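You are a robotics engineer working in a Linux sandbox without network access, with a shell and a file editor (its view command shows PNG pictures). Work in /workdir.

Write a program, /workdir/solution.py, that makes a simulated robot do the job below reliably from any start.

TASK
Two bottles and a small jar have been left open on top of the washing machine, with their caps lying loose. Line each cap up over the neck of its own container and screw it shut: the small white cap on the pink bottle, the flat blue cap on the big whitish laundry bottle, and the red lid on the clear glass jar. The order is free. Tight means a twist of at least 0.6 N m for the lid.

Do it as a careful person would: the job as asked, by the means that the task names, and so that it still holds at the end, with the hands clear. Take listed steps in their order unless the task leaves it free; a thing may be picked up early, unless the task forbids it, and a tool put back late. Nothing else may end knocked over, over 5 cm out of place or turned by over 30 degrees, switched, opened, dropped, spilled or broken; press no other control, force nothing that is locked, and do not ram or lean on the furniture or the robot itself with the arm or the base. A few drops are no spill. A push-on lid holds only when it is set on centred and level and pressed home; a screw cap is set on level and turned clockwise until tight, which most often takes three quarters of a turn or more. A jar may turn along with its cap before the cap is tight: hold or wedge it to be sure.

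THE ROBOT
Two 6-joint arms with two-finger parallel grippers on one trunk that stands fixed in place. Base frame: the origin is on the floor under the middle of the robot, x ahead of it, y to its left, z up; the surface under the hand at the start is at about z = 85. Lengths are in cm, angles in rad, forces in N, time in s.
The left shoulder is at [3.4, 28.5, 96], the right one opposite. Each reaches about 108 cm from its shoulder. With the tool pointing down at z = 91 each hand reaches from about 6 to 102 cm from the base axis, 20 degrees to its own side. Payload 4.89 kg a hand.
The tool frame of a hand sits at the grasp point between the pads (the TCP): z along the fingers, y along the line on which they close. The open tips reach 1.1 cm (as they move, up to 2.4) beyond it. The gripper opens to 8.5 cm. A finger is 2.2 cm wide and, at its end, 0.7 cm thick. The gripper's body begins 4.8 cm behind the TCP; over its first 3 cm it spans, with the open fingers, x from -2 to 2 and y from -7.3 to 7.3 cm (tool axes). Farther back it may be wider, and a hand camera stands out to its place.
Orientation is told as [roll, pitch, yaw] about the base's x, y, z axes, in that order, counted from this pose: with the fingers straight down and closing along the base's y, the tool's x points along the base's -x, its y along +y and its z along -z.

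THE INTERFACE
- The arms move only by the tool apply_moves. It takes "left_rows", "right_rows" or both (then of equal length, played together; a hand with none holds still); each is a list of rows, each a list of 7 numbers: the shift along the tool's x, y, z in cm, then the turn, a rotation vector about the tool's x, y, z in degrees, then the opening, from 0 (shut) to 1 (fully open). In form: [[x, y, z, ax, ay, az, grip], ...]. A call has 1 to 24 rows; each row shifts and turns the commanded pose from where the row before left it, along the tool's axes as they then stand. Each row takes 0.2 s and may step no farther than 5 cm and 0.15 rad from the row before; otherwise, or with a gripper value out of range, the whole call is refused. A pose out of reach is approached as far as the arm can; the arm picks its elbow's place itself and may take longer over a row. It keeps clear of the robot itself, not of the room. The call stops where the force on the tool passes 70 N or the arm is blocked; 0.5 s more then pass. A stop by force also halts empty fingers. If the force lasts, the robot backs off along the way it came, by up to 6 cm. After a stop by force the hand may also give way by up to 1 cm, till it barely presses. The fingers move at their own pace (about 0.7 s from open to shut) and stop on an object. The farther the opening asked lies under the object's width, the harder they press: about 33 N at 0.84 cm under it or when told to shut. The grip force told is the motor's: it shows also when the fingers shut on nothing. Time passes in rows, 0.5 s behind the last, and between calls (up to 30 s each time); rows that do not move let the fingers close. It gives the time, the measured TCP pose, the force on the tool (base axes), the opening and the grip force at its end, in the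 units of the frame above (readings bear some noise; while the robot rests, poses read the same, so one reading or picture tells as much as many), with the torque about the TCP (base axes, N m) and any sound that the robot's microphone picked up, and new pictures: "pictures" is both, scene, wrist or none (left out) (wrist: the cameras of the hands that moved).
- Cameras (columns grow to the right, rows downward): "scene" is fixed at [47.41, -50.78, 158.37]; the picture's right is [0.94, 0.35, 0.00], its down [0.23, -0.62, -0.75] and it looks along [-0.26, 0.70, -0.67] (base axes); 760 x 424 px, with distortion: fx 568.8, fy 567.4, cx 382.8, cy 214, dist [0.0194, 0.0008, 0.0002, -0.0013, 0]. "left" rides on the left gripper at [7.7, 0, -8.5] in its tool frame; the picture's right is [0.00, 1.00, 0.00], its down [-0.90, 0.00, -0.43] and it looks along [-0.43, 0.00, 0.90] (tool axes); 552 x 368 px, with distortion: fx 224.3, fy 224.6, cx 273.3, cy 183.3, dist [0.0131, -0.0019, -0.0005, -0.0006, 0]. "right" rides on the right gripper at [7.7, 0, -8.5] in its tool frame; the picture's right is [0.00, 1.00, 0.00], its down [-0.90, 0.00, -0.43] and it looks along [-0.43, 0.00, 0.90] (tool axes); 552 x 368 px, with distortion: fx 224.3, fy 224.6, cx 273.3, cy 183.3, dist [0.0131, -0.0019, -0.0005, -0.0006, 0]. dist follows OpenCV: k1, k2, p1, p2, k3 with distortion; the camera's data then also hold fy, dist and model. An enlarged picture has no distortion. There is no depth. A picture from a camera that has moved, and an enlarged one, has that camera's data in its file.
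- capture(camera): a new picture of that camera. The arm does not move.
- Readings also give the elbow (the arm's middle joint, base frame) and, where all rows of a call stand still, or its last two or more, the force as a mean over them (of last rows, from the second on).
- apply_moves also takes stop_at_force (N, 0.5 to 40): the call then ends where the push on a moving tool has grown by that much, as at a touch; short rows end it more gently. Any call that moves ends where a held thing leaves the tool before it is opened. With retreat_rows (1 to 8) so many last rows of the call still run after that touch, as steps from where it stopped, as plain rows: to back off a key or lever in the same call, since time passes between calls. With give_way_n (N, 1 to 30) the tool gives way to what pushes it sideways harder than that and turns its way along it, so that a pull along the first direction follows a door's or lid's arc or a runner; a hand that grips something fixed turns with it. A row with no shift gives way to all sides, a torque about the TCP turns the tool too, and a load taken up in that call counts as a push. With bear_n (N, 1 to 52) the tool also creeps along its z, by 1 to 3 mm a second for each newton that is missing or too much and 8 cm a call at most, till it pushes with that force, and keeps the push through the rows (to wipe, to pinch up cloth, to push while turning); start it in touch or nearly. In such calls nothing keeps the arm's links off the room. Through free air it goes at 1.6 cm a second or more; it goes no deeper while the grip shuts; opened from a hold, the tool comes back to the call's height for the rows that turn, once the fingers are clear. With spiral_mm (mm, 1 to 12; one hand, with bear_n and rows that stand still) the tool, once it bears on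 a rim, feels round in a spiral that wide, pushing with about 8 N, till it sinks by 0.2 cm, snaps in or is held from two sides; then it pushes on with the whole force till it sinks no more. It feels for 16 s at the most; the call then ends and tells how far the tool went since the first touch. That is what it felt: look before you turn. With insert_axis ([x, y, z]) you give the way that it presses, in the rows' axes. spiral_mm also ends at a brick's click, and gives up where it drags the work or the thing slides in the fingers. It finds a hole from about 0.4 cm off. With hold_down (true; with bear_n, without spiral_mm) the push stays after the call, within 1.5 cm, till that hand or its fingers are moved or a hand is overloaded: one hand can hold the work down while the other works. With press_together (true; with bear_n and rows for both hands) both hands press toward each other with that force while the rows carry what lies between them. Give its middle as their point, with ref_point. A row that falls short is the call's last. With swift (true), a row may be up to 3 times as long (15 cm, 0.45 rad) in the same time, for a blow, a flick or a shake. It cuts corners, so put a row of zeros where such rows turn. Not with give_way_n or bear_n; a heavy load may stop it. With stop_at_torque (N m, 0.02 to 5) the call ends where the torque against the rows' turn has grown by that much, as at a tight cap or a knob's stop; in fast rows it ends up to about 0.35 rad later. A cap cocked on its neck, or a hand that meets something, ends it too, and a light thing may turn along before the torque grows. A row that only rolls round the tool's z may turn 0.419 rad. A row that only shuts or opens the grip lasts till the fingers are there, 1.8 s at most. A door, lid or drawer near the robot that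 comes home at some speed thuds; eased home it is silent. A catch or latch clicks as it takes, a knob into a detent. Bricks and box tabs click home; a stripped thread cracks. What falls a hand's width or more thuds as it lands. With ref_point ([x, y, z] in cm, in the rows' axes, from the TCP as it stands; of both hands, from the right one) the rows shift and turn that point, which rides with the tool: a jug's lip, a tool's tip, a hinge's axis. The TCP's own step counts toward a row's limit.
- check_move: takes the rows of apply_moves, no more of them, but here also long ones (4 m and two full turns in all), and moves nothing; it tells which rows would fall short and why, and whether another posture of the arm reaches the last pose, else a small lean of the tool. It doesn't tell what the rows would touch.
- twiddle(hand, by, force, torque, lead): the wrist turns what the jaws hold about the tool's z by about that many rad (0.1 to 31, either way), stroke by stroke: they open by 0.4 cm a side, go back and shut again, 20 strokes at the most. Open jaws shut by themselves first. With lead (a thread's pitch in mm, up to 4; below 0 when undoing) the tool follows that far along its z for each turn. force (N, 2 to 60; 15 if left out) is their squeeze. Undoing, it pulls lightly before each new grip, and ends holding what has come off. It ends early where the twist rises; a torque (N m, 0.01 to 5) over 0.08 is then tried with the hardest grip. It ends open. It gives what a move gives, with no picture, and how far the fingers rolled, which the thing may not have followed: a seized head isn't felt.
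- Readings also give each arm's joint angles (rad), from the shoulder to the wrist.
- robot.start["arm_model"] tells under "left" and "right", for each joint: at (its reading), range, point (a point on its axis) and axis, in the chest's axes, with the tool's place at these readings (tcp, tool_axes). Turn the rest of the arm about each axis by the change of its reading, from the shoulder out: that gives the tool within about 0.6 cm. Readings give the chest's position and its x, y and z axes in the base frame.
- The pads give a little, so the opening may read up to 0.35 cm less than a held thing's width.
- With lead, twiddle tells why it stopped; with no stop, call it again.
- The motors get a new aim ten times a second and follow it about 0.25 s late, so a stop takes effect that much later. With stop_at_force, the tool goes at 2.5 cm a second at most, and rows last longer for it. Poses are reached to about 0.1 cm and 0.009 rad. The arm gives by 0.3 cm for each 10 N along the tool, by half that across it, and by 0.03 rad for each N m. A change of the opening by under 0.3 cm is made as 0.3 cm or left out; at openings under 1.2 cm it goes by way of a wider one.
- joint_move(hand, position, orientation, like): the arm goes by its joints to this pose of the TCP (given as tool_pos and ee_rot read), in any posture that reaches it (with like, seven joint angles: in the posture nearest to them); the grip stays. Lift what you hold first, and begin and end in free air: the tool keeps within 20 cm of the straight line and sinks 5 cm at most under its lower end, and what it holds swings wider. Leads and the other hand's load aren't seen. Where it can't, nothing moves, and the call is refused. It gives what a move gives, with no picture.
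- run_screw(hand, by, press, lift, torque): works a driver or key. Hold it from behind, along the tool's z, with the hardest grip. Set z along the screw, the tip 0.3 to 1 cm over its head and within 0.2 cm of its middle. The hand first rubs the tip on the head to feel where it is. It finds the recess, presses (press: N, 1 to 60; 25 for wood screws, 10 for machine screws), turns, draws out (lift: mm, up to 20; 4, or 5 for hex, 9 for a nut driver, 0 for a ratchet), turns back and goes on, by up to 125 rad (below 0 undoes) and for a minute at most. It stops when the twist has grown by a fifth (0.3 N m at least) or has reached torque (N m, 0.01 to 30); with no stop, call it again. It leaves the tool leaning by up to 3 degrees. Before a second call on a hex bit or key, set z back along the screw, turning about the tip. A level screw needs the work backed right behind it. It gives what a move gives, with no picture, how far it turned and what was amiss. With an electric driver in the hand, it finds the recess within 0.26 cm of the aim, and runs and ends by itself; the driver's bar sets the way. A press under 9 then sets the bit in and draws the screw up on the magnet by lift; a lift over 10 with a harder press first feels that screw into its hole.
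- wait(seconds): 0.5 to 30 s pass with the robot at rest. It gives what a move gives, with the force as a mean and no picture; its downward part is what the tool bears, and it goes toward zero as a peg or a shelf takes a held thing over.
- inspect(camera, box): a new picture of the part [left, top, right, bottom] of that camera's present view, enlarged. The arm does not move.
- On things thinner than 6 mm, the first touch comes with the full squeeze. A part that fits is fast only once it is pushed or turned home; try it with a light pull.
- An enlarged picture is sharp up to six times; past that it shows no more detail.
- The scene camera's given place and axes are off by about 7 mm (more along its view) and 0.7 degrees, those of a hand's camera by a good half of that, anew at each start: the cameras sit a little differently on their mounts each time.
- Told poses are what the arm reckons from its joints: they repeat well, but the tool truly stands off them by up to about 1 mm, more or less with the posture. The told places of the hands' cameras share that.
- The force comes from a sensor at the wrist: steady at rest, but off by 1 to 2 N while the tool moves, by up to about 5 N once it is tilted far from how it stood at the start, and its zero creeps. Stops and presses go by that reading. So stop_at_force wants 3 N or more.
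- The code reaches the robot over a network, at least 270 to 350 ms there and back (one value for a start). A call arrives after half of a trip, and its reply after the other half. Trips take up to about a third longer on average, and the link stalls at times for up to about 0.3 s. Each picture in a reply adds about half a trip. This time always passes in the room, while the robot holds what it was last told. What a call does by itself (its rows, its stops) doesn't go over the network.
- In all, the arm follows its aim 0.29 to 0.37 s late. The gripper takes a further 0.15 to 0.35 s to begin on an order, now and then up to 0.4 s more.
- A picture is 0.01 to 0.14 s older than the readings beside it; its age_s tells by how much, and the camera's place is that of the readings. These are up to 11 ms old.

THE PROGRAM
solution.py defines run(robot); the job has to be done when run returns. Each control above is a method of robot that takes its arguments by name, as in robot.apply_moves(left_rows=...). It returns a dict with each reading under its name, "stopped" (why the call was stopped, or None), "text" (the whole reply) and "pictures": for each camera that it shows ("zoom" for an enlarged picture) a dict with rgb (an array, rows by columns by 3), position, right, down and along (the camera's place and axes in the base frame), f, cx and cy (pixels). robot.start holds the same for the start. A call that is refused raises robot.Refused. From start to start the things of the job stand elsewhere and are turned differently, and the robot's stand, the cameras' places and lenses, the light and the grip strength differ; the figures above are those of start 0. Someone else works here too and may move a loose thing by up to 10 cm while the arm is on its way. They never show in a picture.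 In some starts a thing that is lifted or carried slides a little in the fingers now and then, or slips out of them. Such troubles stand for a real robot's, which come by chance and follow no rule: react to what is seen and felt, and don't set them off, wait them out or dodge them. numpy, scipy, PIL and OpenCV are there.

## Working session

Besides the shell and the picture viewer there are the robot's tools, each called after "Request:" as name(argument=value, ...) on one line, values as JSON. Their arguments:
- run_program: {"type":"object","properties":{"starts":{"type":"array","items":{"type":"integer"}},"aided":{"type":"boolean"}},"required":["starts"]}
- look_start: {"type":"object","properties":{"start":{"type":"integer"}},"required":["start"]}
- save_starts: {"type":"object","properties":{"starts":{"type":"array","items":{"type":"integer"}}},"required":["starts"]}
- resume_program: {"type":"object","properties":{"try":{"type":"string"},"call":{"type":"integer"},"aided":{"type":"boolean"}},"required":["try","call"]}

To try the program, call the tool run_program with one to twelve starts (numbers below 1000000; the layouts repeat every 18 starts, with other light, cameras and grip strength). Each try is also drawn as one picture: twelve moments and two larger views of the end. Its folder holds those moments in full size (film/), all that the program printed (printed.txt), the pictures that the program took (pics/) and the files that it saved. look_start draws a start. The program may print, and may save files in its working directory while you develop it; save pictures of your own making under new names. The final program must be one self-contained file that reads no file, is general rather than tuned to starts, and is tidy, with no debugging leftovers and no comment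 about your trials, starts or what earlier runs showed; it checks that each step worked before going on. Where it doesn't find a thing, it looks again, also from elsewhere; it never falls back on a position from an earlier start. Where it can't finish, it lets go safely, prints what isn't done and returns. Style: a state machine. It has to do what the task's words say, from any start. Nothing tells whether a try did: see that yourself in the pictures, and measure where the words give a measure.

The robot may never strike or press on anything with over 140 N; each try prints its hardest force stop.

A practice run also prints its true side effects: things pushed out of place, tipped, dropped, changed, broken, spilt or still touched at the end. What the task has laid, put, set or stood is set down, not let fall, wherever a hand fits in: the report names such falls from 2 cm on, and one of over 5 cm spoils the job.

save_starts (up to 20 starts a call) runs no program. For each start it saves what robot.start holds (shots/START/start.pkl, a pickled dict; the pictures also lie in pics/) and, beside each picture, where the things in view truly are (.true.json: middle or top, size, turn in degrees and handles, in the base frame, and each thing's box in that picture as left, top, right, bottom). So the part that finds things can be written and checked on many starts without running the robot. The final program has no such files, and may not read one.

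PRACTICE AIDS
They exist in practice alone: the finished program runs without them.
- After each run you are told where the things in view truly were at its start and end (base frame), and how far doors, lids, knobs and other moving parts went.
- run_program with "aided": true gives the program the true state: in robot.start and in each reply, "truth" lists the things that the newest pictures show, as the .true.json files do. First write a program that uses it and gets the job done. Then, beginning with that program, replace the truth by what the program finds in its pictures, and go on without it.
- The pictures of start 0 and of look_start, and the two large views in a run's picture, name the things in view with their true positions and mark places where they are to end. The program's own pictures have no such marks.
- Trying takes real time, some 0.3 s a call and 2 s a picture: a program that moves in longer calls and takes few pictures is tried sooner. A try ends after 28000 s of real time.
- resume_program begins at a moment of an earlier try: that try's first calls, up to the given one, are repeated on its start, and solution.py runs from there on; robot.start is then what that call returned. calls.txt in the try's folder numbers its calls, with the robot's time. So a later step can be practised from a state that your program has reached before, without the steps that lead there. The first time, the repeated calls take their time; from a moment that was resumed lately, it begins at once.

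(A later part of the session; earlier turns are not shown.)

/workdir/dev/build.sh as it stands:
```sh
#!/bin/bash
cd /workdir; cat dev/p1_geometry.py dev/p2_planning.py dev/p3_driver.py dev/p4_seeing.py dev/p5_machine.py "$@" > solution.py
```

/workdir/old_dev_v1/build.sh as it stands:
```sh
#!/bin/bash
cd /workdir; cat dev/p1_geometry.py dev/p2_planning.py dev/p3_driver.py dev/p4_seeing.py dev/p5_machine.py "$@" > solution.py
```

```bash
cd /workdir; cat dev/p3_driver.py dev/p4_seeing.py
```

```text
# ---------------------------------------------------------------------- moving

class Trouble(Exception):
    """A step did not work out."""


class Mishap(Trouble):
    """A thing was moved or has slipped, which is no fault of the plan."""


class Driver:
    """Turns tool poses into the robot's rows and keeps its latest readings."""

    def __init__(self, robot):
        self.robot = robot
        self.reading = robot.start
        self.arms = {hand: Arm(hand, robot.start) for hand in HANDS}
        self.opening = dict.fromkeys(HANDS, OPEN)
        self.sunk = dict.fromkeys(HANDS, 0.0)   # how far a hand's aim lies beyond it after pressing

    def position(self, hand):
        return np.array(self.reading[f"{hand}_tool_pos"])

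    def axes(self, hand):
        return Rotation.from_euler("xyz", self.reading[f"{hand}_ee_rot"]).as_matrix() @ FINGERS_DOWN

    def yaw(self, hand):
        return np.degrees(self.reading[f"{hand}_ee_rot"][2])

    def joints(self, hand):
        return self.arms[hand].inverse(self.position(hand), self.axes(hand))

    def width(self, hand):
        return self.reading[f"{hand}_grip_width"]

    def twist(self, hand):
        """The torque with which the work resists a clockwise turn."""
        return self.reading[f"{hand}_torque"][2]

    def body(self, hand):
        return self.arms[hand].spheres(self.joints(hand), self.width(hand))

    def holds(self, hand, thing):
        return self.opening[hand] == 0 and abs(self.width(hand) + 0.15 - 2 * thing.radius) < 0.55

    def send(self, hand, rows, **options):
        """Plays rows of shift and turn; tells why they were stopped, if they were."""
        grip = self.opening[hand] / OPEN
        rows = [[*map(float, row), grip] for row in rows]
        for first in range(0, len(rows), 24):
            self.reading = self.robot.apply_moves(**{f"{hand}_rows": rows[first:first + 24]}, **options)
            if self.reading["stopped"]:
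                return self.reading["stopped"]
        return None

    def press(self, hand, rows, force, **options):
        """Plays rows while the hand presses along its fingers."""
        stopped = self.send(hand, rows, bear_n=force, **options)
        self.sunk[hand] = 0.0 if stopped else 0.05 * force
        return stopped

    def follow(self, hand, positions, attitudes, **options):
        axes, rows = self.axes(hand), []
        position, self.sunk[hand] = self.position(hand) + self.sunk[hand] * axes[:, 2], 0.0
        for next_position, next_axes in zip(positions, attitudes):
            spin = Rotation.from_matrix(axes.T @ next_axes).as_rotvec(degrees=True)
            rows.append([*axes.T @ (next_position - position), *spin])
            position, axes = next_position, next_axes
        return self.send(hand, rows, **options)

    def line(self, hand, position, axes, step=2.0, **options):
        """A straight move in steps of at most this length."""
        start, start_axes = self.position(hand), self.axes(hand)
        spin = Rotation.from_matrix(start_axes.T @ axes).as_rotvec()
        count = int(max(apart(position, start) / step, np.linalg.norm(spin) / 0.12)) + 1
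        parts = np.arange(1, count + 1)[:, None] / count
        attitudes = start_axes @ Rotation.from_rotvec(parts * spin).as_matrix()
        return self.follow(hand, start + parts * (position - start), attitudes, **options)

    def miss(self, hand, position, axes):
        """How far a hand is from a pose, a radian counting as 12 cm."""
        angle = Rotation.from_matrix(self.axes(hand).T @ axes).magnitude()
        return max(apart(self.position(hand), position), 12 * angle)

    def check_arrival(self, hand, position, axes, stopped):
        if stopped and "left the tool" in stopped:
            raise Mishap(f"what the {hand} hand held has slipped out")
        if stopped or self.miss(hand, position, axes) > 0.9:
            raise Trouble(f"the {hand} hand did not get to its place ({stopped or 'it fell short'})")

    def move(self, hand, position, axes, **options):
        """A straight move that has to arrive."""
        self.check_arrival(hand, position, axes, self.line(hand, position, axes, **options))

    def settle(self, hand, position, axes):
        """A short move, made good once if it ends more than a millimetre off."""
        for _ in range(2):
            if self.miss(hand, position, axes) > 0.1:
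                self.move(hand, position, axes, step=1.0)

    def along(self, hand, route):
        """Follows a route of joint angles, pausing at its corners."""
        arm, fine = self.arms[hand], np.linspace(0, 1, 200)
        for start, end in zip(route, route[1:]):
            positions, attitudes = arm.forward(start + fine[:, None] * (end - start))
            spins = Rotation.from_matrix(np.swapaxes(attitudes[:-1], 1, 2) @ attitudes[1:]).magnitude()
            effort = np.cumsum(np.maximum(apart(positions[1:], positions[:-1]) / 3.0, spins / 0.13) + 1e-9)
            count = int(effort[-1]) + 1
            parts = np.interp(np.arange(1, count + 1) / count, effort / effort[-1], fine[1:])
            positions, attitudes = arm.forward(start + parts[:, None] * (end - start))
            self.check_arrival(hand, positions[-1], attitudes[-1], self.follow(hand, positions, attitudes))

    def grip(self, hand, opening):
        if opening != self.opening[hand]:
            self.opening[hand] = opening
            self.send(hand, [np.zeros(6)])

    def clasp(self, hand, thing):
        self.grip(hand, 0.0)
        if not self.holds(hand, thing):
            raise Trouble(f"the {hand} hand closed to {self.width(hand)} cm, not on the {thing.name}")


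# ---------------------------------------------------------------------- seeing

CELL = 0.25
GRID = np.stack(np.meshgrid(np.arange(14.0, 92.0, CELL), np.arange(-44.0, 58.0, CELL), indexing="ij"), axis=-1)
CAP_WALL = 0.2
AGREED = 0.7         # sightings of one thing lie within this of each other
ROUGHLY_AGREED = 1.8  # or this, until the cameras are calibrated
CLEAR_PART = 0.575   # the upper part of a hand's picture, which its fingers leave free


class Camera:
    """A pinhole camera, and its pose once the error of its mount is allowed for."""

    def __init__(self, picture):
        self.focal = np.array([picture["f"], picture.get("fy", picture["f"])])
        self.centre = np.array([picture["cx"], picture["cy"]])
        self.size = np.array(picture["rgb"].shape[1::-1])
        self.told_position = np.array(picture["position"], float)
        self.told_axes = np.array([picture["right"], picture["down"], picture["along"]], float).T
        self.correct(np.zeros(6))

    def correct(self, error):
        self.position = self.told_position + self.told_axes @ error[:3]
        self.axes = self.told_axes @ Rotation.from_rotvec(error[3:]).as_matrix()

    def project(self, points):
        local = (points - self.position) @ self.axes
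        return local[..., :2] / np.maximum(local[..., 2:], 1e-3) * self.focal + self.centre

    def cast(self, rays, height):
        """Where rays, given in the camera's axes, meet the level at this height."""
        rays = rays @ self.axes.T
        return self.position[:2] + rays[..., :2] * (TOP_Z + height - self.position[2]) / rays[..., 2:]


@dataclass
class Sighting:
    """A thing's first circle, as one picture shows it."""
    hand: str
    camera: Camera
    mark: Mark
    ray: np.ndarray    # from the camera to the circle's middle, in the camera's axes
    scale: float       # its size against the size expected
    cover: float       # the part of it that shows

    @property
    def xy(self):
        return self.camera.cast(self.ray, self.mark.height)

    @property
    def direction(self):
        return unit(self.camera.axes @ self.ray)


def middle_of(sightings):
    return np.median([sighting.xy for sighting in sightings], axis=0)


class View(Camera):
    """A hand camera's picture with its edges."""

    def __init__(self, hand, picture, error):
        super().__init__(picture)
        self.correct(error)
        self.hand = hand
        rgb = picture["rgb"]
        if "dist" in picture:
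            matrix = np.array([[self.focal[0], 0, self.centre[0]], [0, self.focal[1], self.centre[1]], [0, 0, 1]])
            maps = cv2.initUndistortRectifyMap(
                matrix, np.array(picture["dist"], float), None, matrix, rgb.shape[1::-1], cv2.CV_32FC1)
            rgb = cv2.remap(rgb, *maps, cv2.INTER_CUBIC, borderMode=cv2.BORDER_REPLICATE)
        self.lab = cv2.GaussianBlur(cv2.cvtColor(rgb.astype(np.float32) / 255, cv2.COLOR_RGB2Lab), (0, 0), 1.0)
        colours = self.lab.reshape(-1, 3)
        self.white = np.median(colours[colours[:, 0] >= np.median(colours[:, 0])], axis=0)
        self.edge_ends, self.edge_weights = self._edges()

    def _edges(self):
        """Bits of edge one pixel long: the rays to both ends, and how far each stands out of the grain."""
        tensor = np.sum((cv2.Scharr(self.lab, -1, 1, 0) + 1j * cv2.Scharr(self.lab, -1, 0, 1)) ** 2, axis=-1)
        slope = np.sqrt(np.abs(tensor)).astype(np.float32) / 32
        normals = np.dstack([np.cos(np.angle(tensor) / 2), np.sin(np.angle(tensor) / 2)]).astype(np.float32)
        pixels = np.dstack(np.indices(slope.shape, dtype=np.float32)[::-1])
        before, after = (cv2.remap(slope, pixels + side * normals, None, cv2.INTER_LINEAR) for side in (-1, 1))
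        grain = max(np.median(slope), 0.08)
        crest = (slope >= before) & (slope > after) & (slope > 2.5 * grain)
        crest[:2] = crest[-2:] = crest[:, :2] = crest[:, -2:] = False
        slope, before, after, normals = slope[crest], before[crest], after[crest], normals[crest]
        middles = pixels[crest] + normals * (0.5 * (before - after) / (before - 2 * slope + after))[:, None]
        halves = normals[:, ::-1] * (-0.5, 0.5)
        ends = (np.array([middles - halves, middles + halves]) - self.centre) / self.focal
        return np.pad(ends, ((0, 0), (0, 0), (0, 1)), constant_values=1.0), np.clip((slope / grain - 2) / 3, 0, 1)

    def edges_on(self, mark):
        """The edges laid on each circle's level: places, outward normals, shares of the circle, its number.

        Edges may face either way on the first circle.  Of the others only the near half counts.
        """
        steep = unit(self.edge_ends[0] @ self.axes.T)[:, 2] < -0.3
        parts = []
        for number, (radius, height) in enumerate(mark.circles):
            first, second = self.cast(self.edge_ends[:, steep], height)
            shares = self.edge_weights[steep] * apart(first, second) / (2 * np.pi * radius)
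            normals = unit(second - first)[:, ::-1] * (-1, 1)
            normals *= np.sign(dot(normals, self.position[:2] - first))[:, None]
            for side in (1,) if number else (1, -1):
                parts.append(((first + second) / 2, side * normals, shares, np.full(len(shares), number)))
        return [np.concatenate(part) for part in zip(*parts)]

    @staticmethod
    def votes(mark, edges, first_cell, cell, shape):
        """For each cell, the share of the circles whose edges point to it as their middle."""
        places, normals, shares, numbers = edges
        cells = (places - mark.radii[numbers, None] * normals - first_cell) / cell + 0.5
        return np.histogram2d(*cells.T, shape, [(0, shape[0]), (0, shape[1])], weights=shares)[0]

    def colours(self, points):
        """Lab colours, counted from white, at a 2-D array of points; NaN outside the picture."""
        pixels = self.project(points).astype(np.float32)
        return cv2.remap(self.lab, pixels, None, cv2.INTER_LINEAR, borderValue=(np.nan,) * 3) - self.white

    def level_colours(self, height):
        return self.colours(np.dstack([GRID, np.full(GRID.shape[:2], TOP_Z + height)]))

    def likeness(self, mark):
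        """How much each cell of GRID looks like the middle of this mark."""
        votes = self.votes(mark, self.edges_on(mark), GRID[0, 0], CELL, GRID.shape[:2])
        circles = 2 * np.pi * (cv2.GaussianBlur(votes, (0, 0), 1.0) - cv2.GaussianBlur(votes, (0, 0), 4.0))
        colours = self.level_colours(mark.height)
        tinted = np.all((colours > mark.least) & (colours < mark.most), axis=-1)
        likeness = np.maximum(circles, 0) * cv2.blur(tinted.astype(float), (5, 5))
        return cv2.GaussianBlur(cv2.dilate(likeness, np.ones((3, 3))), (0, 0), 1.2)

    def fit(self, mark, guess, reach):
        """The best fit of the mark's circles to the edges, with their middle within reach of a guess."""
        edges = self.edges_on(mark)
        near = apart(edges[0], guess) < mark.radii.max() + 1.5 * reach
        edges = [part[near] for part in edges]
        offsets = np.arange(-reach, reach, 0.05)
        grid = guess + np.stack(np.meshgrid(offsets, offsets, indexing="ij"), axis=-1)
        votes = cv2.GaussianBlur(self.votes(mark, edges, grid[0, 0], 0.05, grid.shape[:2]), (0, 0), 2.0)
        fits = [self._refine(mark, edges, middle) for middle in itertools.islice(peaks(votes, grid, 0.35), 5)]
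        return max(fits, key=lambda fit: fit[0])[1]

    def _refine(self, mark, edges, middle):
        """Draws the circles to the edges near them; gives a merit and the sighting."""
        places, normals, shares, numbers = edges
        radii, scale = mark.radii[numbers], 1.0
        for tolerance in (0.2, 0.15, 0.1, 0.08, 0.06, 0.06):
            outward = unit(places - middle)
            misses = apart(places, middle) - scale * radii
            weights = shares * (dot(outward, normals) > 0.94) * np.maximum(1 - (misses / tolerance) ** 2, 0) ** 2
            terms = np.column_stack([outward, radii])
            stiffness = terms.T @ (terms * weights[:, None]) + 0.005 * np.eye(3)
            step = np.linalg.solve(stiffness, terms.T @ (weights * misses))
            middle, scale = middle + step[:2], scale + step[2]
        covers = [circle_cover(outward, shares * (weights > 0) * (numbers == n)) for n in range(len(mark.circles))]
        clutter = shares[(numbers == 0) & (misses < -0.2 * radii)].sum() / 2
        ray = (at_height(middle, mark.height) - self.position) @ self.axes
        merit = covers[0] + 0.6 * sum(covers[1:]) - 0.3 * min(clutter, 1.0) - 2 * abs(scale - 1)
        return merit, Sighting(self.hand, self, mark, ray, scale, covers[0])

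    def find(self, mark, guess, reach):
        """A sighting of the mark, in its colour, near a guess; or None."""
        sighting = self.fit(mark, guess, reach)
        inside = at_height(sighting.xy, mark.height) + 0.55 * mark.radii[0] * ring(16)
        colour = np.median(self.colours(inside[None])[0], axis=0)
        tinted = np.all((colour > mark.least) & (colour < mark.most))
        return sighting if tinted and sighting.cover > 0.55 and abs(sighting.scale - 1) < 0.08 else None

    def find_close(self, mark, guess, reach):
        """The same under the hand, which shades it: colour does not count, and right at the guess a faint one will do."""
        sighting = self.fit(mark, guess, reach)
        least_cover = 0.38 if apart(sighting.xy, guess) < 0.45 else 0.55
        return sighting if sighting.cover > least_cover and abs(sighting.scale - 1) < 0.08 else None

    def shows_hollow(self, sighting):
        """Whether a cap that was sighted lies upside down: then the inner edge of its wall shows all round."""
        radius = sighting.scale * sighting.mark.radii[0] - CAP_WALL
        places, normals, shares, _ = self.edges_on(replace(sighting.mark, circles=((radius, sighting.mark.height),)))
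        outward = unit(places - sighting.xy)
        on_circle = (dot(outward, normals) > 0.94) & (np.abs(apart(places, sighting.xy) - radius) < 0.09)
        return circle_cover(outward, shares * on_circle) > 0.5


def circle_cover(outward, shares):
    """The part of a circle that bits of edge cover, from their directions and their shares of it."""
    sectors = np.histogram(np.arctan2(outward[:, 1], outward[:, 0]), 36, (-np.pi, np.pi), weights=shares)[0]
    return np.minimum(1.3 * 36 * sectors, 1).mean()


def peaks(values, grid, spacing, least=-1.0):
    """The places of a map's peaks, the highest first."""
    values = values.copy()
    while values.max() > least:
        place = grid[np.unravel_index(values.argmax(), values.shape)]
        values[apart(grid, place) < spacing] = least
        yield place


def likely_places(views, mark):
    """The two places that look most like this mark in all the views together."""
    yield from itertools.islice(peaks(sum(view.likeness(mark) for view in views), GRID, 3.0, 0.12), 2)


def find_room(views):
    """Finds the washer's top as a rectangle of known size with darker ground all round it."""
    steps = np.zeros((2, *GRID.shape[:2]))
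    for view in views:
        lightness = view.level_colours(0.0)[..., 0]
        for axis in (0, 1):
            rise = np.roll(lightness, -2, axis) - np.roll(lightness, 2, axis)
            steps[axis] += np.nan_to_num(np.tanh(rise / 10))
    depth, width = np.round(np.array(Room.SIZE) / CELL).astype(int)
    along_y, along_x = np.cumsum(steps[0], axis=1), np.cumsum(steps[1], axis=0)
    ends, sides = along_y[:, width:] - along_y[:, :-width], along_x[depth:] - along_x[:-depth]
    match = ends[:-depth] - ends[depth:] + sides[:, :-width] - sides[:, width:]
    return Room(GRID[np.unravel_index(match.argmax(), match.shape)])


class Eyes:
    """The two hand cameras."""

    def __init__(self, driver):
        self.driver = driver
        self.errors = {hand: np.zeros(6) for hand in HANDS}
        self.cameras = {hand: Camera(driver.reading["pictures"][hand]) for hand in HANDS}
        self.mounts = {}
        self.early_views = []   # taken before the calibration, which corrects them
        self.calibrated = False
        for hand, camera in self.cameras.items():
            axes = driver.axes(hand)
            self.mounts[hand] = (camera.position - driver.position(hand)) @ axes, axes.T @ camera.axes

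    def camera(self, hand):
        """A hand's camera where it stands now."""
        camera, (position, axes) = self.cameras[hand], self.mounts[hand]
        camera.told_position = self.driver.position(hand) + self.driver.axes(hand) @ position
        camera.told_axes = self.driver.axes(hand) @ axes
        camera.correct(self.errors[hand])
        return camera

    def faces(self, hand, point):
        """Whether a point is well inside the picture and is seen from above."""
        camera = self.camera(hand)
        across, down = camera.project(point) / camera.size
        distance = apart(point, camera.position)
        in_picture = 0.07 < across < 0.93 and 0.05 < down < (0.75 if abs(across - 0.5) < 0.1 else CLEAR_PART)
        return in_picture and distance < 75.0 and camera.position[2] - point[2] > 0.47 * distance

    def view(self, hand, picture):
        view = View(hand, picture, self.errors[hand])
        if not self.calibrated:
            self.early_views.append(view)
        return view

    def overview(self, hand):
        picture = self.driver.robot.capture(camera=hand)["pictures"][hand]
        clear = picture["rgb"][:int(CLEAR_PART * len(picture["rgb"]))]
        return self.view(hand, {**picture, "rgb": clear})

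    def close_up(self, hand, *points, span=4.5):
        """An enlarged view of what lies within span of these points."""
        camera, points = self.camera(hand), np.array(points)
        halves = camera.focal[0] * span / np.maximum((points - camera.position) @ camera.axes[:, 2:], 1.0)
        low, high = (camera.project(points) - halves).min(axis=0), (camera.project(points) + halves).max(axis=0)
        half = np.clip(max(high - low) / 2, 31, camera.size[1] / 2)
        middle = np.clip((low + high) / 2, half, camera.size - half)
        box = [int(edge) for edge in (*(middle - half), *(middle + half))]
        return self.view(hand, self.driver.robot.inspect(camera=hand, box=box)["pictures"]["zoom"])

    def find(self, hand, mark, guess, reach=1.5):
        """A sighting of a mark near a guess; None if it is not there or the camera does not face it."""
        point = at_height(guess, mark.height)
        return self.close_up(hand, point).find(mark, guess, reach) if self.faces(hand, point) else None

    def calibrate(self, groups):
        """Sets the mounts' errors so that the sightings in each group, all of one thing, agree."""
        def misses(errors, groups):
            rows = [errors / np.tile([0.3, 0.3, 0.3, 0.004, 0.004, 0.004], 2)]
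            self.errors = dict(zip(HANDS, errors.reshape(2, 6)))
            for view in self.early_views:
                view.correct(self.errors[view.hand])
            for group in filter(None, groups):
                places = np.array([sighting.xy for sighting in group])
                rows.append((places - places.mean(axis=0)).ravel() / 0.1)
                for sighting, xy in zip(group, places):
                    distance = apart(at_height(xy, sighting.mark.height), sighting.camera.position)
                    scale = sighting.scale * distance / np.linalg.norm(sighting.ray)
                    rows.append([(scale - 1) * sighting.mark.radii[0] / 0.08])
            return np.concatenate(rows)

        errors = np.zeros(12)
        for tolerance in (1.0, 0.5, 0.3):
            kept = [[sighting for sighting in group if apart(sighting.xy, middle_of(group)) < tolerance]
                    for group in groups]
            errors = least_squares(misses, errors, loss="soft_l1", x_scale="jac", args=(kept,)).x
            misses(errors, kept)
        self.calibrated = True


class Search:
    """The search for one thing, over the pictures from several lookouts."""

    def __init__(self, eyes, mark, known):
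        self.eyes, self.mark, self.known = eyes, mark, known
        self.sightings = []

    def look(self, hand, views):
        """Looks closely where the thing was last seen and where the views hint at it."""
        guesses = [sighting.xy for sighting in self.sightings[-1:]] + ([] if self.known is None else [self.known])
        tried = []
        for guess in itertools.chain(guesses, likely_places(views, self.mark)):
            if all(apart(guess, other) > 2.0 for other in tried):
                tried.append(guess)
                sighting = self.eyes.find(hand, self.mark, guess, 2.5)
                self.sightings += [sighting] if sighting else []
                if sighting and any(sighting is witness for witness in self.witnesses()):
                    return

    def witnesses(self):
        """The most sightings that agree on a place: the known one, or one seen from different directions."""
        def convincing(group):
            directions = np.array([sighting.direction for sighting in group])
            return (np.min(directions @ directions.T) < np.cos(np.radians(15.0))
                    or self.known is not None and apart(self.known, group[0].xy) < 0.8)

        tolerance = AGREED if self.eyes.calibrated else ROUGHLY_AGREED
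        groups = [[other for other in self.sightings if apart(other.xy, sighting.xy) < tolerance]
                  for sighting in self.sightings]
        return max(filter(convincing, groups), key=len, default=[])
```

```bash
cd /workdir; sed -n 1,290p dev/p5_machine.py
```

```text
# ----------------------------------------------------------- the state machine

# Poses to look over the top from, as (hand, TCP, azimuth, dip); each hand waits at its first.
LOOKOUTS = (
    ("right", (36, -30, 122), 35, 70),
    ("left", (40, 26, 128), -60, 85),
    ("left", (42, 6, 128), -100, 85),
    ("left", (42, -2, 130), 40, 70),
    ("right", (42, -20, 130), 120, 85),
    ("right", (34, 16, 130), 40, 60),
    ("right", (46, 16, 118), 110, 70),
    ("right", (36, -16, 118), 80, 70),
    ("left", (50, 10, 130), 0, 70),
    ("left", (46, 20, 122), -100, 75),
)
CALIBRATION_LOOKOUTS = 6
PARKED = {hand: (np.array(position, float), attitude(*angles)) for hand, position, *angles in LOOKOUTS[:2]}

# Until it has been seen, the room is taken to be tight and the whole top to be full of things.
TIGHT_ROOM = Room(np.array([28.5, -18.0]), doubt=5.0)
FULL_TOP = {Thing("anything", ((40.0, 22.0),), None): np.array([66.0, 10.0])}

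ABOVE_RIM = 2.1      # a cap is brought over a neck with its edge this high above the rim
SNUG_TWIST = 0.25    # a cap is run down quickly until it resists by this much
TIGHT_TWIST = 0.78   # and is then turned slowly until it resists by this much
LEAST_TURN = 140.0   # degrees; a cap that resists sooner is cocked
MOST_TURN = 900.0    # and one that does not by then has missed the thread
MOST_TRIES = 4
MOST_TROUBLES = 12
MOST_SHIFTS = 8


class State(Enum):
    SURVEY = auto()
    CHOOSE = auto()
    HOLD = auto()
    CARRY = auto()
    FETCH = auto()
    LINE_UP = auto()
    FEEL_RIM = auto()
    SET_ON = auto()
    RETURN_TO_CAP = auto()
    RUN_DOWN = auto()
    TIGHTEN = auto()
    TAKE_OFF = auto()
    LET_GO = auto()
    TURN_OVER = auto()
    RECOVER = auto()
    DONE = auto()


@dataclass
class Carried:
    """A cap in a hand."""
    cap: Thing
    depth: float         # of its near face beyond the TCP
    source: np.ndarray   # where it was taken from
    offset: tuple = (0.0, 0.0)


class Capper:
    """Each state is a method that does one step, checks it and names the next state."""

    def __init__(self, robot):
        self.driver = Driver(robot)
        self.eyes = Eyes(self.driver)
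        self.room = None
        self.places = {}            # where the things on the top stand
        self.unseen = set()         # things that the last survey did not show
        self.upside_down = set()    # of the loose caps
        self.turned = {}            # degrees, for each job whose cap sits on its neck
        self.tight = set()
        self.homes = {}             # where things stood before they were moved aside
        self.plan = None
        self.carried = {}           # for each hand that holds a cap
        self.ways_out = {}          # for each hand in close quarters: the opening and the pose to leave by
        self.failed = set()         # holds that did not work
        self.stuck = False
        self.troubles = self.shifts = self.tries = 0

    def run(self):
        state = State.SURVEY
        while state is not State.DONE:
            try:
                state = getattr(self, state.name.lower())()
            except (Trouble, self.driver.robot.Refused) as trouble:
                print(f"{state.name.lower()}: {trouble}")
                if self.plan and not isinstance(trouble, Mishap):
                    hold = self.plan.hold
                    self.failed.update(replace(hold, azimuth=hold.azimuth + off) for off in (-7.5, 0.0, 7.5))
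                self.troubles += 1
                state = State.RECOVER if self.troubles <= MOST_TROUBLES + MOST_TRIES else State.DONE
        for job in JOBS:
            if job not in self.tight:
                print(f"Not done: the {job.cap.name} is not screwed tight on the {job.container.name}.")
        for thing in self.strays():
            print(f"Not done: the {thing.name} is not back in its place.")

    # ---- helpers

    def planner(self):
        arms = self.driver.arms
        parked = {hand: arm.spheres(arm.inverse(*PARKED[hand]), OPEN) for hand, arm in arms.items()}
        if self.room is None:
            return Planner(arms, TIGHT_ROOM, FULL_TOP, parked)
        return Planner(arms, self.room, self.places, parked, frozenset(self.failed | self.unseen))

    def mark(self, thing):
        """What shows of a thing from above: of a shut container, its cap."""
        for job in self.turned:
            if job.container == thing:
                return job.cap.mark.raised(self.cap_top(job) - job.cap.height)
        return thing.mark

    def cap_top(self, job):
        return job.rim + np.clip(CAP_SEATED - self.turned[job] / 900, CAP_TIGHT, CAP_SEATED)

    def strays(self):
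        """The things that are still to be put back, the last moved first."""
        return [thing for thing, home in reversed(self.homes.items())
                if thing in self.places and apart(self.places[thing], home) > 3.0]

    def travel(self, hand, position, axes):
        driver = self.driver
        if driver.miss(hand, position, axes) < 0.5:
            return
        load = [cap_spheres(self.carried[hand].cap, self.carried[hand].depth)] if hand in self.carried else []
        route = self.planner().route(hand, driver.joints(hand), driver.arms[hand].inverse(position, axes),
                                     driver.width(hand), load, driver.body(OTHER[hand]))
        if route is None:
            raise Trouble(f"there is no free way for the {hand} hand")
        driver.along(hand, route)

    def park(self, hand):
        self.travel(hand, *PARKED[hand])
        self.driver.grip(hand, OPEN)

    def rise(self, hand):
        """Lifts a hand straight up as far as there is room, since a thing may have been moved next to it."""
        driver = self.driver
        position, axes = driver.position(hand), driver.axes(hand)
        way = position + np.arange(0.0, TOP_Z + 25.0 - position[2], 1.0)[:, None] * UP
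        gaps = self.planner().pose_clearance(hand, way, axes, driver.width(hand), other=driver.body(OTHER[hand]))
        free = way[np.logical_and.accumulate(gaps >= np.clip(gaps[:1] - 0.1, 0.3, TRAVEL_MARGIN))]
        if len(free) > 1:
            driver.move(hand, free[-1], axes)

    def release(self, hand):
        """Backs a hand out of close quarters, opened as far as there is room."""
        if hand in self.ways_out:
            opening, position, axes = self.ways_out.pop(hand)
            self.driver.grip(hand, opening)
            if opening:
                self.carried.pop(hand, None)
            self.driver.move(hand, position, axes, step=1.2)

    def look_round(self):
        """Looks from one lookout after another until each thing's place is confirmed."""
        things = [job.container for job in JOBS] + [job.cap for job in JOBS if job not in self.turned]
        searches = {thing: Search(self.eyes, self.mark(thing), self.places.get(thing))
                    for thing in (*things, DOSING_CUP)}
        views = []
        for hand, position, *angles in LOOKOUTS:
            self.park(OTHER[hand])
            self.travel(hand, np.array(position, float), attitude(*angles))
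            self.driver.grip(hand, OPEN)
            views.append(self.eyes.overview(hand))
            for search in searches.values():
                if not (self.room and search.witnesses()):
                    search.look(hand, views)
            if not self.room and len(views) == CALIBRATION_LOOKOUTS:
                self.eyes.calibrate([search.witnesses() for search in searches.values()])
                self.room = find_room(views)
            if self.room and all(searches[thing].witnesses() for thing in things):
                break
        found = {thing: middle_of(search.witnesses()) for thing, search in searches.items() if search.witnesses()}
        self.unseen = set(things) - set(found)
        self.places.update(found)
        for job in JOBS:
            if job.cap not in found:
                self.places.pop(job.cap, None)

    def confirm(self, thing, sighting):
        """Takes over a fresh measure of a thing's place, which has to bear the plan out."""
        if not sighting or apart(sighting.xy, self.places[thing]) > 1.0:
            raise Mishap(f"the {thing.name} is not where it was")
        self.places[thing] = sighting.xy

    def look_again(self, hold):
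        """Sights the thing that is about to be held; the free hand moves to see it if it has to."""
        driver, thing, hand = self.driver, hold.thing, OTHER[hold.hand]
        mark, xy, planner = self.mark(thing), self.places[thing], self.planner()
        nearest = hold.hand if self.eyes.faces(hold.hand, at_height(xy, mark.height)) else hand
        sighting = self.eyes.find(nearest, mark, xy)
        if sighting and sighting.cover > 0.72 and apart(sighting.xy, xy) < 0.4:
            return sighting
        holder = driver.body(hold.hand)
        keep_off = joined(holder, planner.body(hold.hand, hold.position(xy), hold.axes, OPEN))
        for pose in planner.viewpoints(hand, driver.joints(hand), thing, mark, holder, keep_off)[:4:3]:
            self.travel(hand, *pose)
            sighting = self.eyes.find(hand, mark, xy)
            if sighting:
                return sighting
        return None

    def take_to(self, spot):
        """Moves the held thing to a spot, just clear of the top, and lets it stand there by itself."""
        driver, hold = self.driver, self.plan.hold
        start = driver.position(hold.hand)
        end = start + np.append(spot - self.places[hold.thing], 0.0)
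        try:
            driver.move(hold.hand, start + CARRY_HEIGHT * UP, hold.axes, step=0.2)
            driver.move(hold.hand, end + CARRY_HEIGHT * UP, hold.axes, step=0.9)
        finally:
            end = np.append(driver.position(hold.hand)[:2], start[2])
            self.places[hold.thing] = self.places[hold.thing] + (end - start)[:2]
            self.ways_out[hold.hand] = hold.opening, end - STAND_OFF * hold.axes[:, 2], hold.axes
        driver.line(hold.hand, end, hold.axes, step=0.2)
        if not driver.holds(hold.hand, hold.thing):
            raise Mishap(f"the {hold.thing.name} slipped out of the fingers")
        driver.grip(hold.hand, hold.opening)

    def hover_over(self, hand, cap, liked=None):
        """Brings a hand above a loose cap and sights it; tells whether it lies upside down."""
        driver = self.driver
        yaws = self.planner().pick_yaws(cap, hand, driver.body(OTHER[hand]), WORK_MARGIN / 2, liked)
        if not yaws:
            raise Trouble(f"there is no room to pick the {cap.name} up")
        driver.grip(hand, 2 * cap.radius + PICK_PLAY)
        self.travel(hand, at_height(self.places[cap], grip_height(cap, cap.height) + HOVER), attitude(yaws[0]))
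        view = self.eyes.close_up(hand, at_height(self.places[cap], cap.mark.height))
        sighting = view.find_close(cap.mark, self.places[cap], 1.5)
        self.confirm(cap, sighting)
        return view.shows_hollow(sighting)

    def pick_up(self, hand, cap):
        """Takes the cap that a hand hovers over."""
        driver, axes = self.driver, attitude(self.driver.yaw(hand))
        position = at_height(self.places[cap], grip_height(cap, cap.height))
        driver.settle(hand, position + HOVER * UP, axes)
        self.ways_out[hand] = driver.opening[hand], position + HOVER * UP, axes
        driver.move(hand, position, axes, step=0.5, stop_at_force=8)
        driver.clasp(hand, cap)
        self.lift(hand, Carried(cap, driver.position(hand)[2] - TOP_Z - cap.height, self.places.pop(cap)))

    def lift(self, hand, carried):
        self.carried[hand] = carried
        self.ways_out[hand] = 0.0, *self.ways_out[hand][1:]
        self.release(hand)

    def put_down(self, hand):
        """Sets the cap that a hand holds down on a free spot."""
        driver, carried = self.driver, self.carried[hand]
        cap = carried.cap
        resting = self.planner().resting_pose(cap, hand, driver.body(OTHER[hand]), carried.source)
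        if resting is None:
            raise Trouble(f"there is no room to set the {cap.name} down")
        position, axes = at_height(resting[0], cap.height + carried.depth), attitude(resting[1])
        self.travel(hand, position + HOVER * UP, axes)
        driver.line(hand, position - 0.3 * UP, axes, step=0.4, stop_at_force=4)
        self.ways_out[hand] = 2 * cap.radius + PICK_PLAY, position + HOVER * UP, axes
        self.places[cap] = resting[0]
        self.release(hand)

    def edge_depth(self):
        """How far the held cap's lower edge is below the level of the neck's rim."""
        job, hand = self.plan.job, self.plan.turner
        return TOP_Z + job.rim + job.cap.height + self.carried[hand].depth - self.driver.position(hand)[2]

    def lower_cap(self, aside, start, depth):
        """Lowers the held cap, so far off centre, from this height over the rim until it touches."""
        driver, job, hand = self.driver, self.plan.job, self.plan.turner
        carried, axes = self.carried[hand], attitude(driver.yaw(hand))
        xy = self.places[job.container] - carried.offset + aside * axes[:2, 0]
        level = at_height(xy, job.rim + job.cap.height + carried.depth)
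        driver.settle(hand, level + start * UP, axes)
        self.ways_out[hand] = 0.0, level + ABOVE_RIM * UP, axes
        stopped = driver.line(hand, level - depth * UP, axes, step=0.2, stop_at_force=4)
        if not driver.holds(hand, job.cap):
            raise Mishap(f"the {job.cap.name} has slipped out")
        if not stopped:
            raise Trouble(f"the {job.cap.name} does not meet the neck")

    def grip_cap(self, yaw):
        """Grips the cap on the neck afresh."""
        driver, job, hand = self.driver, self.plan.job, self.plan.turner
        position, axes = at_height(self.places[job.container], grip_height(job.cap, self.cap_top(job))), attitude(yaw)
        driver.grip(hand, 2 * job.cap.radius + FINGER_PLAY)
```

```bash
cd /workdir; sed -n 290,540p dev/p5_machine.py; cat dev/log.py
```

```text
        driver.grip(hand, 2 * job.cap.radius + FINGER_PLAY)
        driver.along(hand, [driver.joints(hand), driver.arms[hand].inverse(position, axes)])
        driver.settle(hand, position, axes)
        self.ways_out[hand] = driver.opening[hand], position + HOVER * UP, axes
        driver.clasp(hand, job.cap)

    def stroke(self, step, twist):
        """Turns the cap in steps of so many degrees clockwise; tells whether it resisted by this twist."""
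        driver, job, hand = self.driver, self.plan.job, self.plan.turner
        first, last = self.plan.stroke
        self.grip_cap(first if step > 0 else last)
        before = driver.joints(hand)[5]
        rows = [(0, 0, 0, 0, 0, step)] * min(24, int((first - last) / abs(step)))
        stopped = driver.press(hand, rows, 8, stop_at_torque=twist)
        self.turned[job] += np.copysign(np.degrees(driver.joints(hand)[5] - before), step)
        self.ways_out[hand] = *self.ways_out[hand][:2], driver.axes(hand)
        if stopped and "torque" not in stopped:
            raise Trouble(f"the {job.cap.name} could not be turned ({stopped})")
        if not driver.holds(self.plan.hold.hand, job.container):
            raise Trouble(f"the {job.container.name} is no longer held")
        return bool(stopped)

    # ---- the states

    def survey(self):
        """Finds the things; a cap that is missing with its container may have come off the neck, or onto it."""
        self.plan = None
        self.look_round()
        doubtful = [job for job in JOBS
                    if job not in self.tight and job.container in self.unseen and job.cap not in self.places]
        for job in doubtful:
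            if self.turned.pop(job, None) is None:
                self.turned[job] = 0.0
        if doubtful:
            self.look_round()
        for thing in self.unseen:
            print(f"The {thing.name} is not to be seen.")
        for hand in HANDS:
            self.park(hand)
        return State.CHOOSE

    def choose(self):
        """Plans to shut a container; else to make room for that; else to put something back."""
        if self.upside_down & set(self.places):
            return State.TURN_OVER
        planner = self.planner()
        jobs = [job for job in JOBS if job not in self.tight and job.container not in self.unseen
                and (job in self.turned or job.cap in self.places)]
        self.plan = next(filter(None, map(planner.capping, jobs)), None)
        if self.plan:
            return State.HOLD
        if self.shifts < MOST_SHIFTS:
            self.plan = next(filter(None, map(planner.make_room, jobs)), None)
        if not self.plan and jobs and self.failed:
            self.failed.clear()
            return State.CHOOSE
        if not self.plan and self.shifts < 2 * MOST_SHIFTS:
            self.plan = next(filter(None, (planner.put_back(thing, self.homes[thing]) for thing in self.strays())), None)
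        self.shifts += 1
        return State.HOLD if self.plan else State.DONE

    def hold(self):
        """Takes hold of the plan's thing from the side."""
        driver, hold = self.driver, self.plan.hold
        self.travel(hold.hand, hold.position(self.places[hold.thing], STAND_OFF), hold.axes)
        driver.grip(hold.hand, hold.opening)
        self.confirm(hold.thing, self.look_again(hold))
        xy = self.places[hold.thing]
        driver.settle(hold.hand, hold.position(xy, STAND_OFF), hold.axes)
        self.ways_out[hold.hand] = hold.opening, hold.position(xy, STAND_OFF), hold.axes
        driver.move(hold.hand, hold.position(xy), hold.axes, step=0.5, stop_at_force=12)
        driver.clasp(hold.hand, hold.thing)
        return State.CARRY

    def carry(self):
        """Moves the held thing to the plan's spot, if it is to stand elsewhere."""
        plan, thing = self.plan, self.plan.hold.thing
        if plan.carries:
            self.park(plan.turner)
            self.homes.setdefault(thing, plan.source)
            self.take_to(plan.spot)
        if not plan.job:
            return State.LET_GO
        self.driver.clasp(plan.hold.hand, thing)
        return State.RETURN_TO_CAP if plan.job in self.turned else State.FETCH

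    def fetch(self):
        """Picks the loose cap up from above."""
        cap, hand = self.plan.job.cap, self.plan.turner
        if self.hover_over(hand, cap, liked=np.mean(self.plan.stroke)):
            self.upside_down.add(cap)
            raise Mishap(f"the {cap.name} lies upside down")
        self.pick_up(hand, cap)
        self.tries = 0
        return State.LINE_UP

    def line_up(self):
        """Sights the held cap and the neck in one picture, and brings the cap over the neck."""
        driver, job, hand = self.driver, self.plan.job, self.plan.turner
        cap, carried, xy = job.cap, self.carried[hand], self.places[job.container]
        pose = self.planner().peek_pose(self.plan, driver.body(OTHER[hand]), WORK_MARGIN / 3, driver.yaw(hand))
        self.tries += 1
        if self.tries > MOST_TRIES or not pose:
            raise Trouble(f"the {cap.name} does not go onto the neck")
        self.travel(hand, *pose)
        top, axes = driver.position(hand) - carried.depth * UP, pose[1]
        view = self.eyes.close_up(hand, top, at_height(xy, job.container.mark.height), span=cap.radius + 1.1)
        held = view.find_close(cap.mark.raised(top[2] - TOP_Z - cap.height), top[:2], 1.2)
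        neck = view.find_close(job.container.mark, xy, 1.0)
        between_pads = held and abs(dot(held.xy - top[:2], axes[:2, 1])) < 0.45
        carried.offset = held.xy - top[:2] if between_pads else (0.0, 0.0)
        self.places[job.container] = xy = neck.xy if neck else xy
        driver.move(hand, at_height(xy - carried.offset, job.rim + cap.height + carried.depth + ABOVE_RIM), axes)
        return State.FEEL_RIM

    def feel_rim(self):
        """Touches the rim with the cap off centre; a cap that has slid along the fingers is sighted afresh."""
        self.lower_cap(aside=0.7, start=0.6, depth=1.2)
        slid = self.edge_depth()
        self.carried[self.plan.turner].depth -= slid
        if abs(slid) < 0.25:
            return State.SET_ON
        self.release(self.plan.turner)
        return State.LINE_UP

    def set_on(self):
        """Sets the cap on centred, feeling round for the neck if need be; it has to sink well below the rim."""
        driver, job, hand = self.driver, self.plan.job, self.plan.turner
        seated = job.cap.height - CAP_SEATED
        self.lower_cap(aside=0.0, start=0.5, depth=seated + 0.8)
        if self.edge_depth() < 0.7 * seated:
            driver.press(hand, [np.zeros(6)] * 3, 10, spiral_mm=6)
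        if not driver.holds(hand, job.cap):
            raise Mishap(f"the {job.cap.name} has slipped out")
        if self.edge_depth() < 0.7 * seated:
            self.release(hand)
            return State.LINE_UP
        along_pads = driver.axes(hand)[:2, 0]
        offset = dot(self.carried.pop(hand).offset, along_pads) * along_pads
        self.places[job.container] = driver.position(hand)[:2] + offset
        self.ways_out[hand] = 2 * job.cap.radius + FINGER_PLAY, *self.ways_out[hand][1:]
        self.turned[job] = 0.0
        return State.RUN_DOWN

    def return_to_cap(self):
        """Brings the open hand down round a cap that already sits on its neck."""
        driver, job, hand = self.driver, self.plan.job, self.plan.turner
        xy, axes = self.places[job.container], attitude(self.plan.stroke[0])
        height = grip_height(job.cap, self.cap_top(job))
        driver.grip(hand, 2 * job.cap.radius + FINGER_PLAY)
        self.travel(hand, at_height(xy, height + HOVER), axes)
        self.confirm(job.container, self.eyes.find(hand, self.mark(job.container), xy))
        xy = self.places[job.container]
        driver.settle(hand, at_height(xy, height + HOVER), axes)
        self.ways_out[hand] = driver.opening[hand], at_height(xy, height + HOVER), axes
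        driver.move(hand, at_height(xy, height), axes, step=0.5, stop_at_force=8)
        return State.RUN_DOWN

    def run_down(self):
        """Turns the cap, a stroke at a time, until it begins to resist."""
        resists = self.stroke(7.5, SNUG_TWIST)
        turned = self.turned[self.plan.job]
        if resists and turned < LEAST_TURN or turned > MOST_TURN:
            return State.TAKE_OFF
        return State.TIGHTEN if resists else State.RUN_DOWN

    def tighten(self):
        """Turns the cap slowly until it is tight."""
        for _ in range(MOST_TRIES):
            if self.stroke(3.0, TIGHT_TWIST) or self.driver.twist(self.plan.turner) >= self.plan.job.least_twist:
                self.tight.add(self.plan.job)
                return State.LET_GO
        raise Trouble(f"the {self.plan.job.cap.name} does not get tight")

    def take_off(self):
        """Undoes a cap that has not taken the thread as it should, to set it on afresh."""
        driver, job, hand = self.driver, self.plan.job, self.plan.turner
        print(f"The {job.cap.name} does not run true on its thread.")
        self.turned[job] = min(self.turned[job], 360.0)
        while self.turned[job] > -30.0:
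            if self.stroke(-7.5, 1.5):
                raise Trouble(f"the {job.cap.name} is stuck")
        depth = driver.position(hand)[2] - TOP_Z - self.cap_top(job)
        del self.turned[job]
        self.lift(hand, Carried(job.cap, depth, self.places[job.container]))
        return State.LINE_UP

    def let_go(self):
        """Takes both hands away; a container that was moved to be shut is put back first."""
        plan = self.plan
        self.release(plan.turner)
        self.park(plan.turner)
        if plan.job and plan.carries:
            self.take_to(plan.source)
        self.release(plan.hold.hand)
        self.park(plan.hold.hand)
        return State.SURVEY

    def turn_over(self):
        """Passes a cap that lies upside down from one hand to the other, and sets it down the right way up."""
        driver, planner = self.driver, self.planner()
        cap = next(cap for cap in self.upside_down if cap in self.places)
        self.upside_down.remove(cap)
        giver = max(HANDS, key=lambda hand: len(planner.pick_yaws(cap, hand, planner.parked[OTHER[hand]])))
        taker, point = OTHER[giver], planner.meeting_point()
        if point is None:
            raise Trouble(f"there is no room to turn the {cap.name} over")
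        if self.hover_over(giver, cap):
            self.pick_up(giver, cap)
            carried, way = self.carried[giver], FACING[giver][:, 2]
            reach = carried.depth + cap.height / 2
            self.travel(giver, point - reach * way, FACING[giver])
            driver.grip(taker, 2 * cap.radius + PICK_PLAY)
            self.travel(taker, point + (reach + 5.0) * way, FACING[taker])
            self.ways_out[taker] = driver.opening[taker], driver.position(taker), FACING[taker]
            driver.move(taker, point + reach * way, FACING[taker], step=0.5, stop_at_force=8)
            driver.clasp(taker, cap)
            self.carried[taker] = carried
            del self.ways_out[taker]
            self.ways_out[giver] = 2 * cap.radius + PICK_PLAY, point - (reach + 5.0) * way, FACING[giver]
            self.release(giver)
            self.park(giver)
            self.put_down(taker)
        for hand in HANDS:
            self.park(hand)
        return State.SURVEY

    def recover(self):
        """Sets down what is held and takes the hands away, to look and plan afresh."""
        hands = (self.plan.turner, self.plan.hold.hand) if self.plan else HANDS
        self.carried = {hand: held for hand, held in self.carried.items() if self.driver.holds(hand, held.cap)}
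        self.stuck = not self.stuck   # if this fails, the other hand goes first next time
        for hand in hands if self.stuck else hands[::-1]:
            self.release(hand)
            if hand in self.carried:
                self.put_down(hand)
            self.rise(hand)
            self.park(hand)
        self.stuck = False
        return State.SURVEY if self.troubles <= MOST_TROUBLES else State.DONE


def run(robot):
    Capper(robot).run()


# ---- debugging wrapper
import time as _time
_NM={'polish remover bottle':'pink','laundry liquid bottle':'laun','blend jar':'jar'}
def _things(r):
    out={}
    for t in r.get('truth') or []:
        if t['name']=='lid':
            out[min({'white':3.2,'blue':4.4,'red':5.4}.items(),key=lambda kv:abs(kv[1]-max(t['size'])))[0]]=t
        elif t['name'] in _NM: out[_NM[t['name']]]=t
    return out
class _Spy:
    def __init__(s,robot):
        s._r=robot; s.start=robot.start; s.Refused=robot.Refused; s.f=open('log.txt','w'); s.n=0; s.last={}; s.t=0
    def say(s,*a):
        print(*a,file=s.f,flush=True)
    def __getattr__(s,name):
        fn=getattr(s._r,name)
        def call(**k):
            s.n+=1
            r=fn(**k)
            opt={a:b for a,b in k.items() if not a.endswith('_rows')}
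            if name=='apply_moves' or 'time' in r and name not in('inspect','capture'):
                h='left' if 'left_rows' in k or k.get('hand')=='left' else 'right'; s.t=r['time']
                L=[l for l in r['text'].split('\n') if not l.startswith(('left_','right_','time','chest')) and 'joints allow' not in l and 'stopped in row' not in l]
                s.say(f"  #{s.n} t={r['time']} {h[0]} n={len(k.get(h+'_rows',[]))} {opt or ''} p={r[h+'_tool_pos']} yaw={np.degrees(r[h+'_ee_rot'][2]):.0f} F={r[h+'_contact_force']} T={r[h+'_torque']} w={r[h+'_grip_width']}"+(f" STOP {r['stopped'][:70]}" if r['stopped'] else '')+(f' {L}' if L else ''))
            else: s.say(f"  #{s.n} {name} {opt}")
            for n,t in _things(r).items():
                c=np.array(t['centre'])
                if n not in s.last or np.abs(c-s.last[n]).max()>0.12:
                    s.say(f"     truth {n} {t['centre']} yaw {t['yaw']} tilt {t['tilt']}"); s.last[n]=c
            return r
        return call
def run(robot):
    spy=_Spy(robot); C=Capper(spy)
    if 'stage' in globals(): stage(C,spy)
    for st in State:
        n=st.name.lower()
        if hasattr(C,n):
            def wrap(f=getattr(C,n),n=n):
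                spy.say(n.upper()); t=_time.process_time()
                try: r=f()
                except Exception as e:
                    spy.say('  !!',repr(e)); raise
                if n=='choose' and C.plan:
                    p=C.plan; h=p.hold
                    msg=f"t={spy.t:.0f} #{spy.n} {'cap' if p.job else 'shift'} {h.thing.name[:5]} {h.hand[0]} az{h.azimuth:.0f} dip{h.dip}{'u' if h.camera_up else ''} {np.round(C.places[h.thing],1)}->{np.round(p.spot,1)} {[round(float(x)) for x in p.stroke]} cpu={_time.process_time()-t:.0f}"
                    spy.say('  '+msg)
                if n=='survey': spy.say('  ',{t.name[:5]:np.round(xy,2).tolist() for t,xy in C.places.items()},C.room and C.room.corner,{h:np.round(e*[1,1,1,57,57,57],2).tolist() for h,e in C.eyes.errors.items()})
                if n in('run_down','tighten'): spy.say(f'   turned {C.turned[C.plan.job]:.0f}')
                return r
            setattr(C,n,wrap)
    for nm in ('find','find_close'):
        def find(self,mark,guess,reach,fd=getattr(View,nm)):
            s=self.fit(mark,guess,reach); r=fd(self,mark,guess,reach)
            spy.say(f"     find r={mark.radii[0]} h={mark.height:.2f} guess={np.round(guess,2)} -> {np.round(s.xy,2)} cover={s.cover:.2f} scale={s.scale:.3f} {'ok' if r else 'NO'}")
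            return r
        setattr(View,nm,find)
    sh=View.shows_hollow
    def shows_hollow(self,s):
        r=sh(self,s); spy.say('     hollow',r); return r
    View.shows_hollow=shows_hollow
    for st in ('edge_depth',):
        def ed(f=C.edge_depth):
            r=f(); spy.say(f'     edge {r:.2f}'); return r
        C.edge_depth=ed
    try: C.run()
    except Exception as e:
        import traceback; spy.say(traceback.format_exc()); print('CRASH',repr(e))
    print('end t=%.0f calls=%d'%(spy.t,spy.n),[round(float(x)) for x in C.turned.values()])
```

```bash
cd /workdir; dev/build.sh; awk 'length>120{print FILENAME":"FNR": "length}' dev/p[1-5]_*.py; python -m pyflakes solution.py 2>&1 | head; python - <<'E'
import re,ast,collections
src=open('solution.py').read()
names=collections.Counter(re.findall(r'[A-Za-z_][A-Za-z_0-9]*',src))
t=ast.parse(src)
for n in ast.walk(t):
    if isinstance(n,(ast.FunctionDef,ast.ClassDef)) and names[n.name]<2: print('def',n.name)
    if isinstance(n,ast.Assign):
        for tg in n.targets:
            for x in ast.walk(tg):
                if isinstance(x,ast.Name) and names[x.id]<2: print('var',x.id)
                if isinstance(x,ast.Attribute) and names[x.attr]<2: print('attr',x.attr)
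E
cat dev/ed.py; cat dev/both.sh
```

```text
dev/p2_planning.py:249: 121
dev/p2_planning.py:261: 121
dev/p2_planning.py:394: 126
dev/p4_seeing.py:173: 122
dev/p5_machine.py:347: 121
python3.13: No module named pyflakes
def choose
def carry
def fetch
def line_up
def feel_rim
def set_on
def return_to_cap
def run_down
def tighten
def take_off
def let_go
def turn_over
def recover
def edit(p,*pairs):
    p='/workdir/dev/'+p if '/' not in p else p
    s=open(p).read()
    for a,b in pairs:
        if isinstance(a,tuple): i=s.index(a[0]); a=s[i:s.index(a[1],i)]
        assert s.count(a)==1,(p,a,s.count(a))
        s=s.replace(a,b)
    open(p,'w').write(s)
#!/bin/bash
# usage: both.sh first last
cd /workdir; export OMP_NUM_THREADS=1 OPENBLAS_NUM_THREADS=1
python3 dev/fake.py $3 $(seq $1 2 $2) > v/o1.txt 2>&1 & python3 dev/fake.py $3 $(seq $(($1+1)) 2 $2) > v/o2.txt 2>&1; wait; cat v/o1.txt v/o2.txt | cut -c1-400
```

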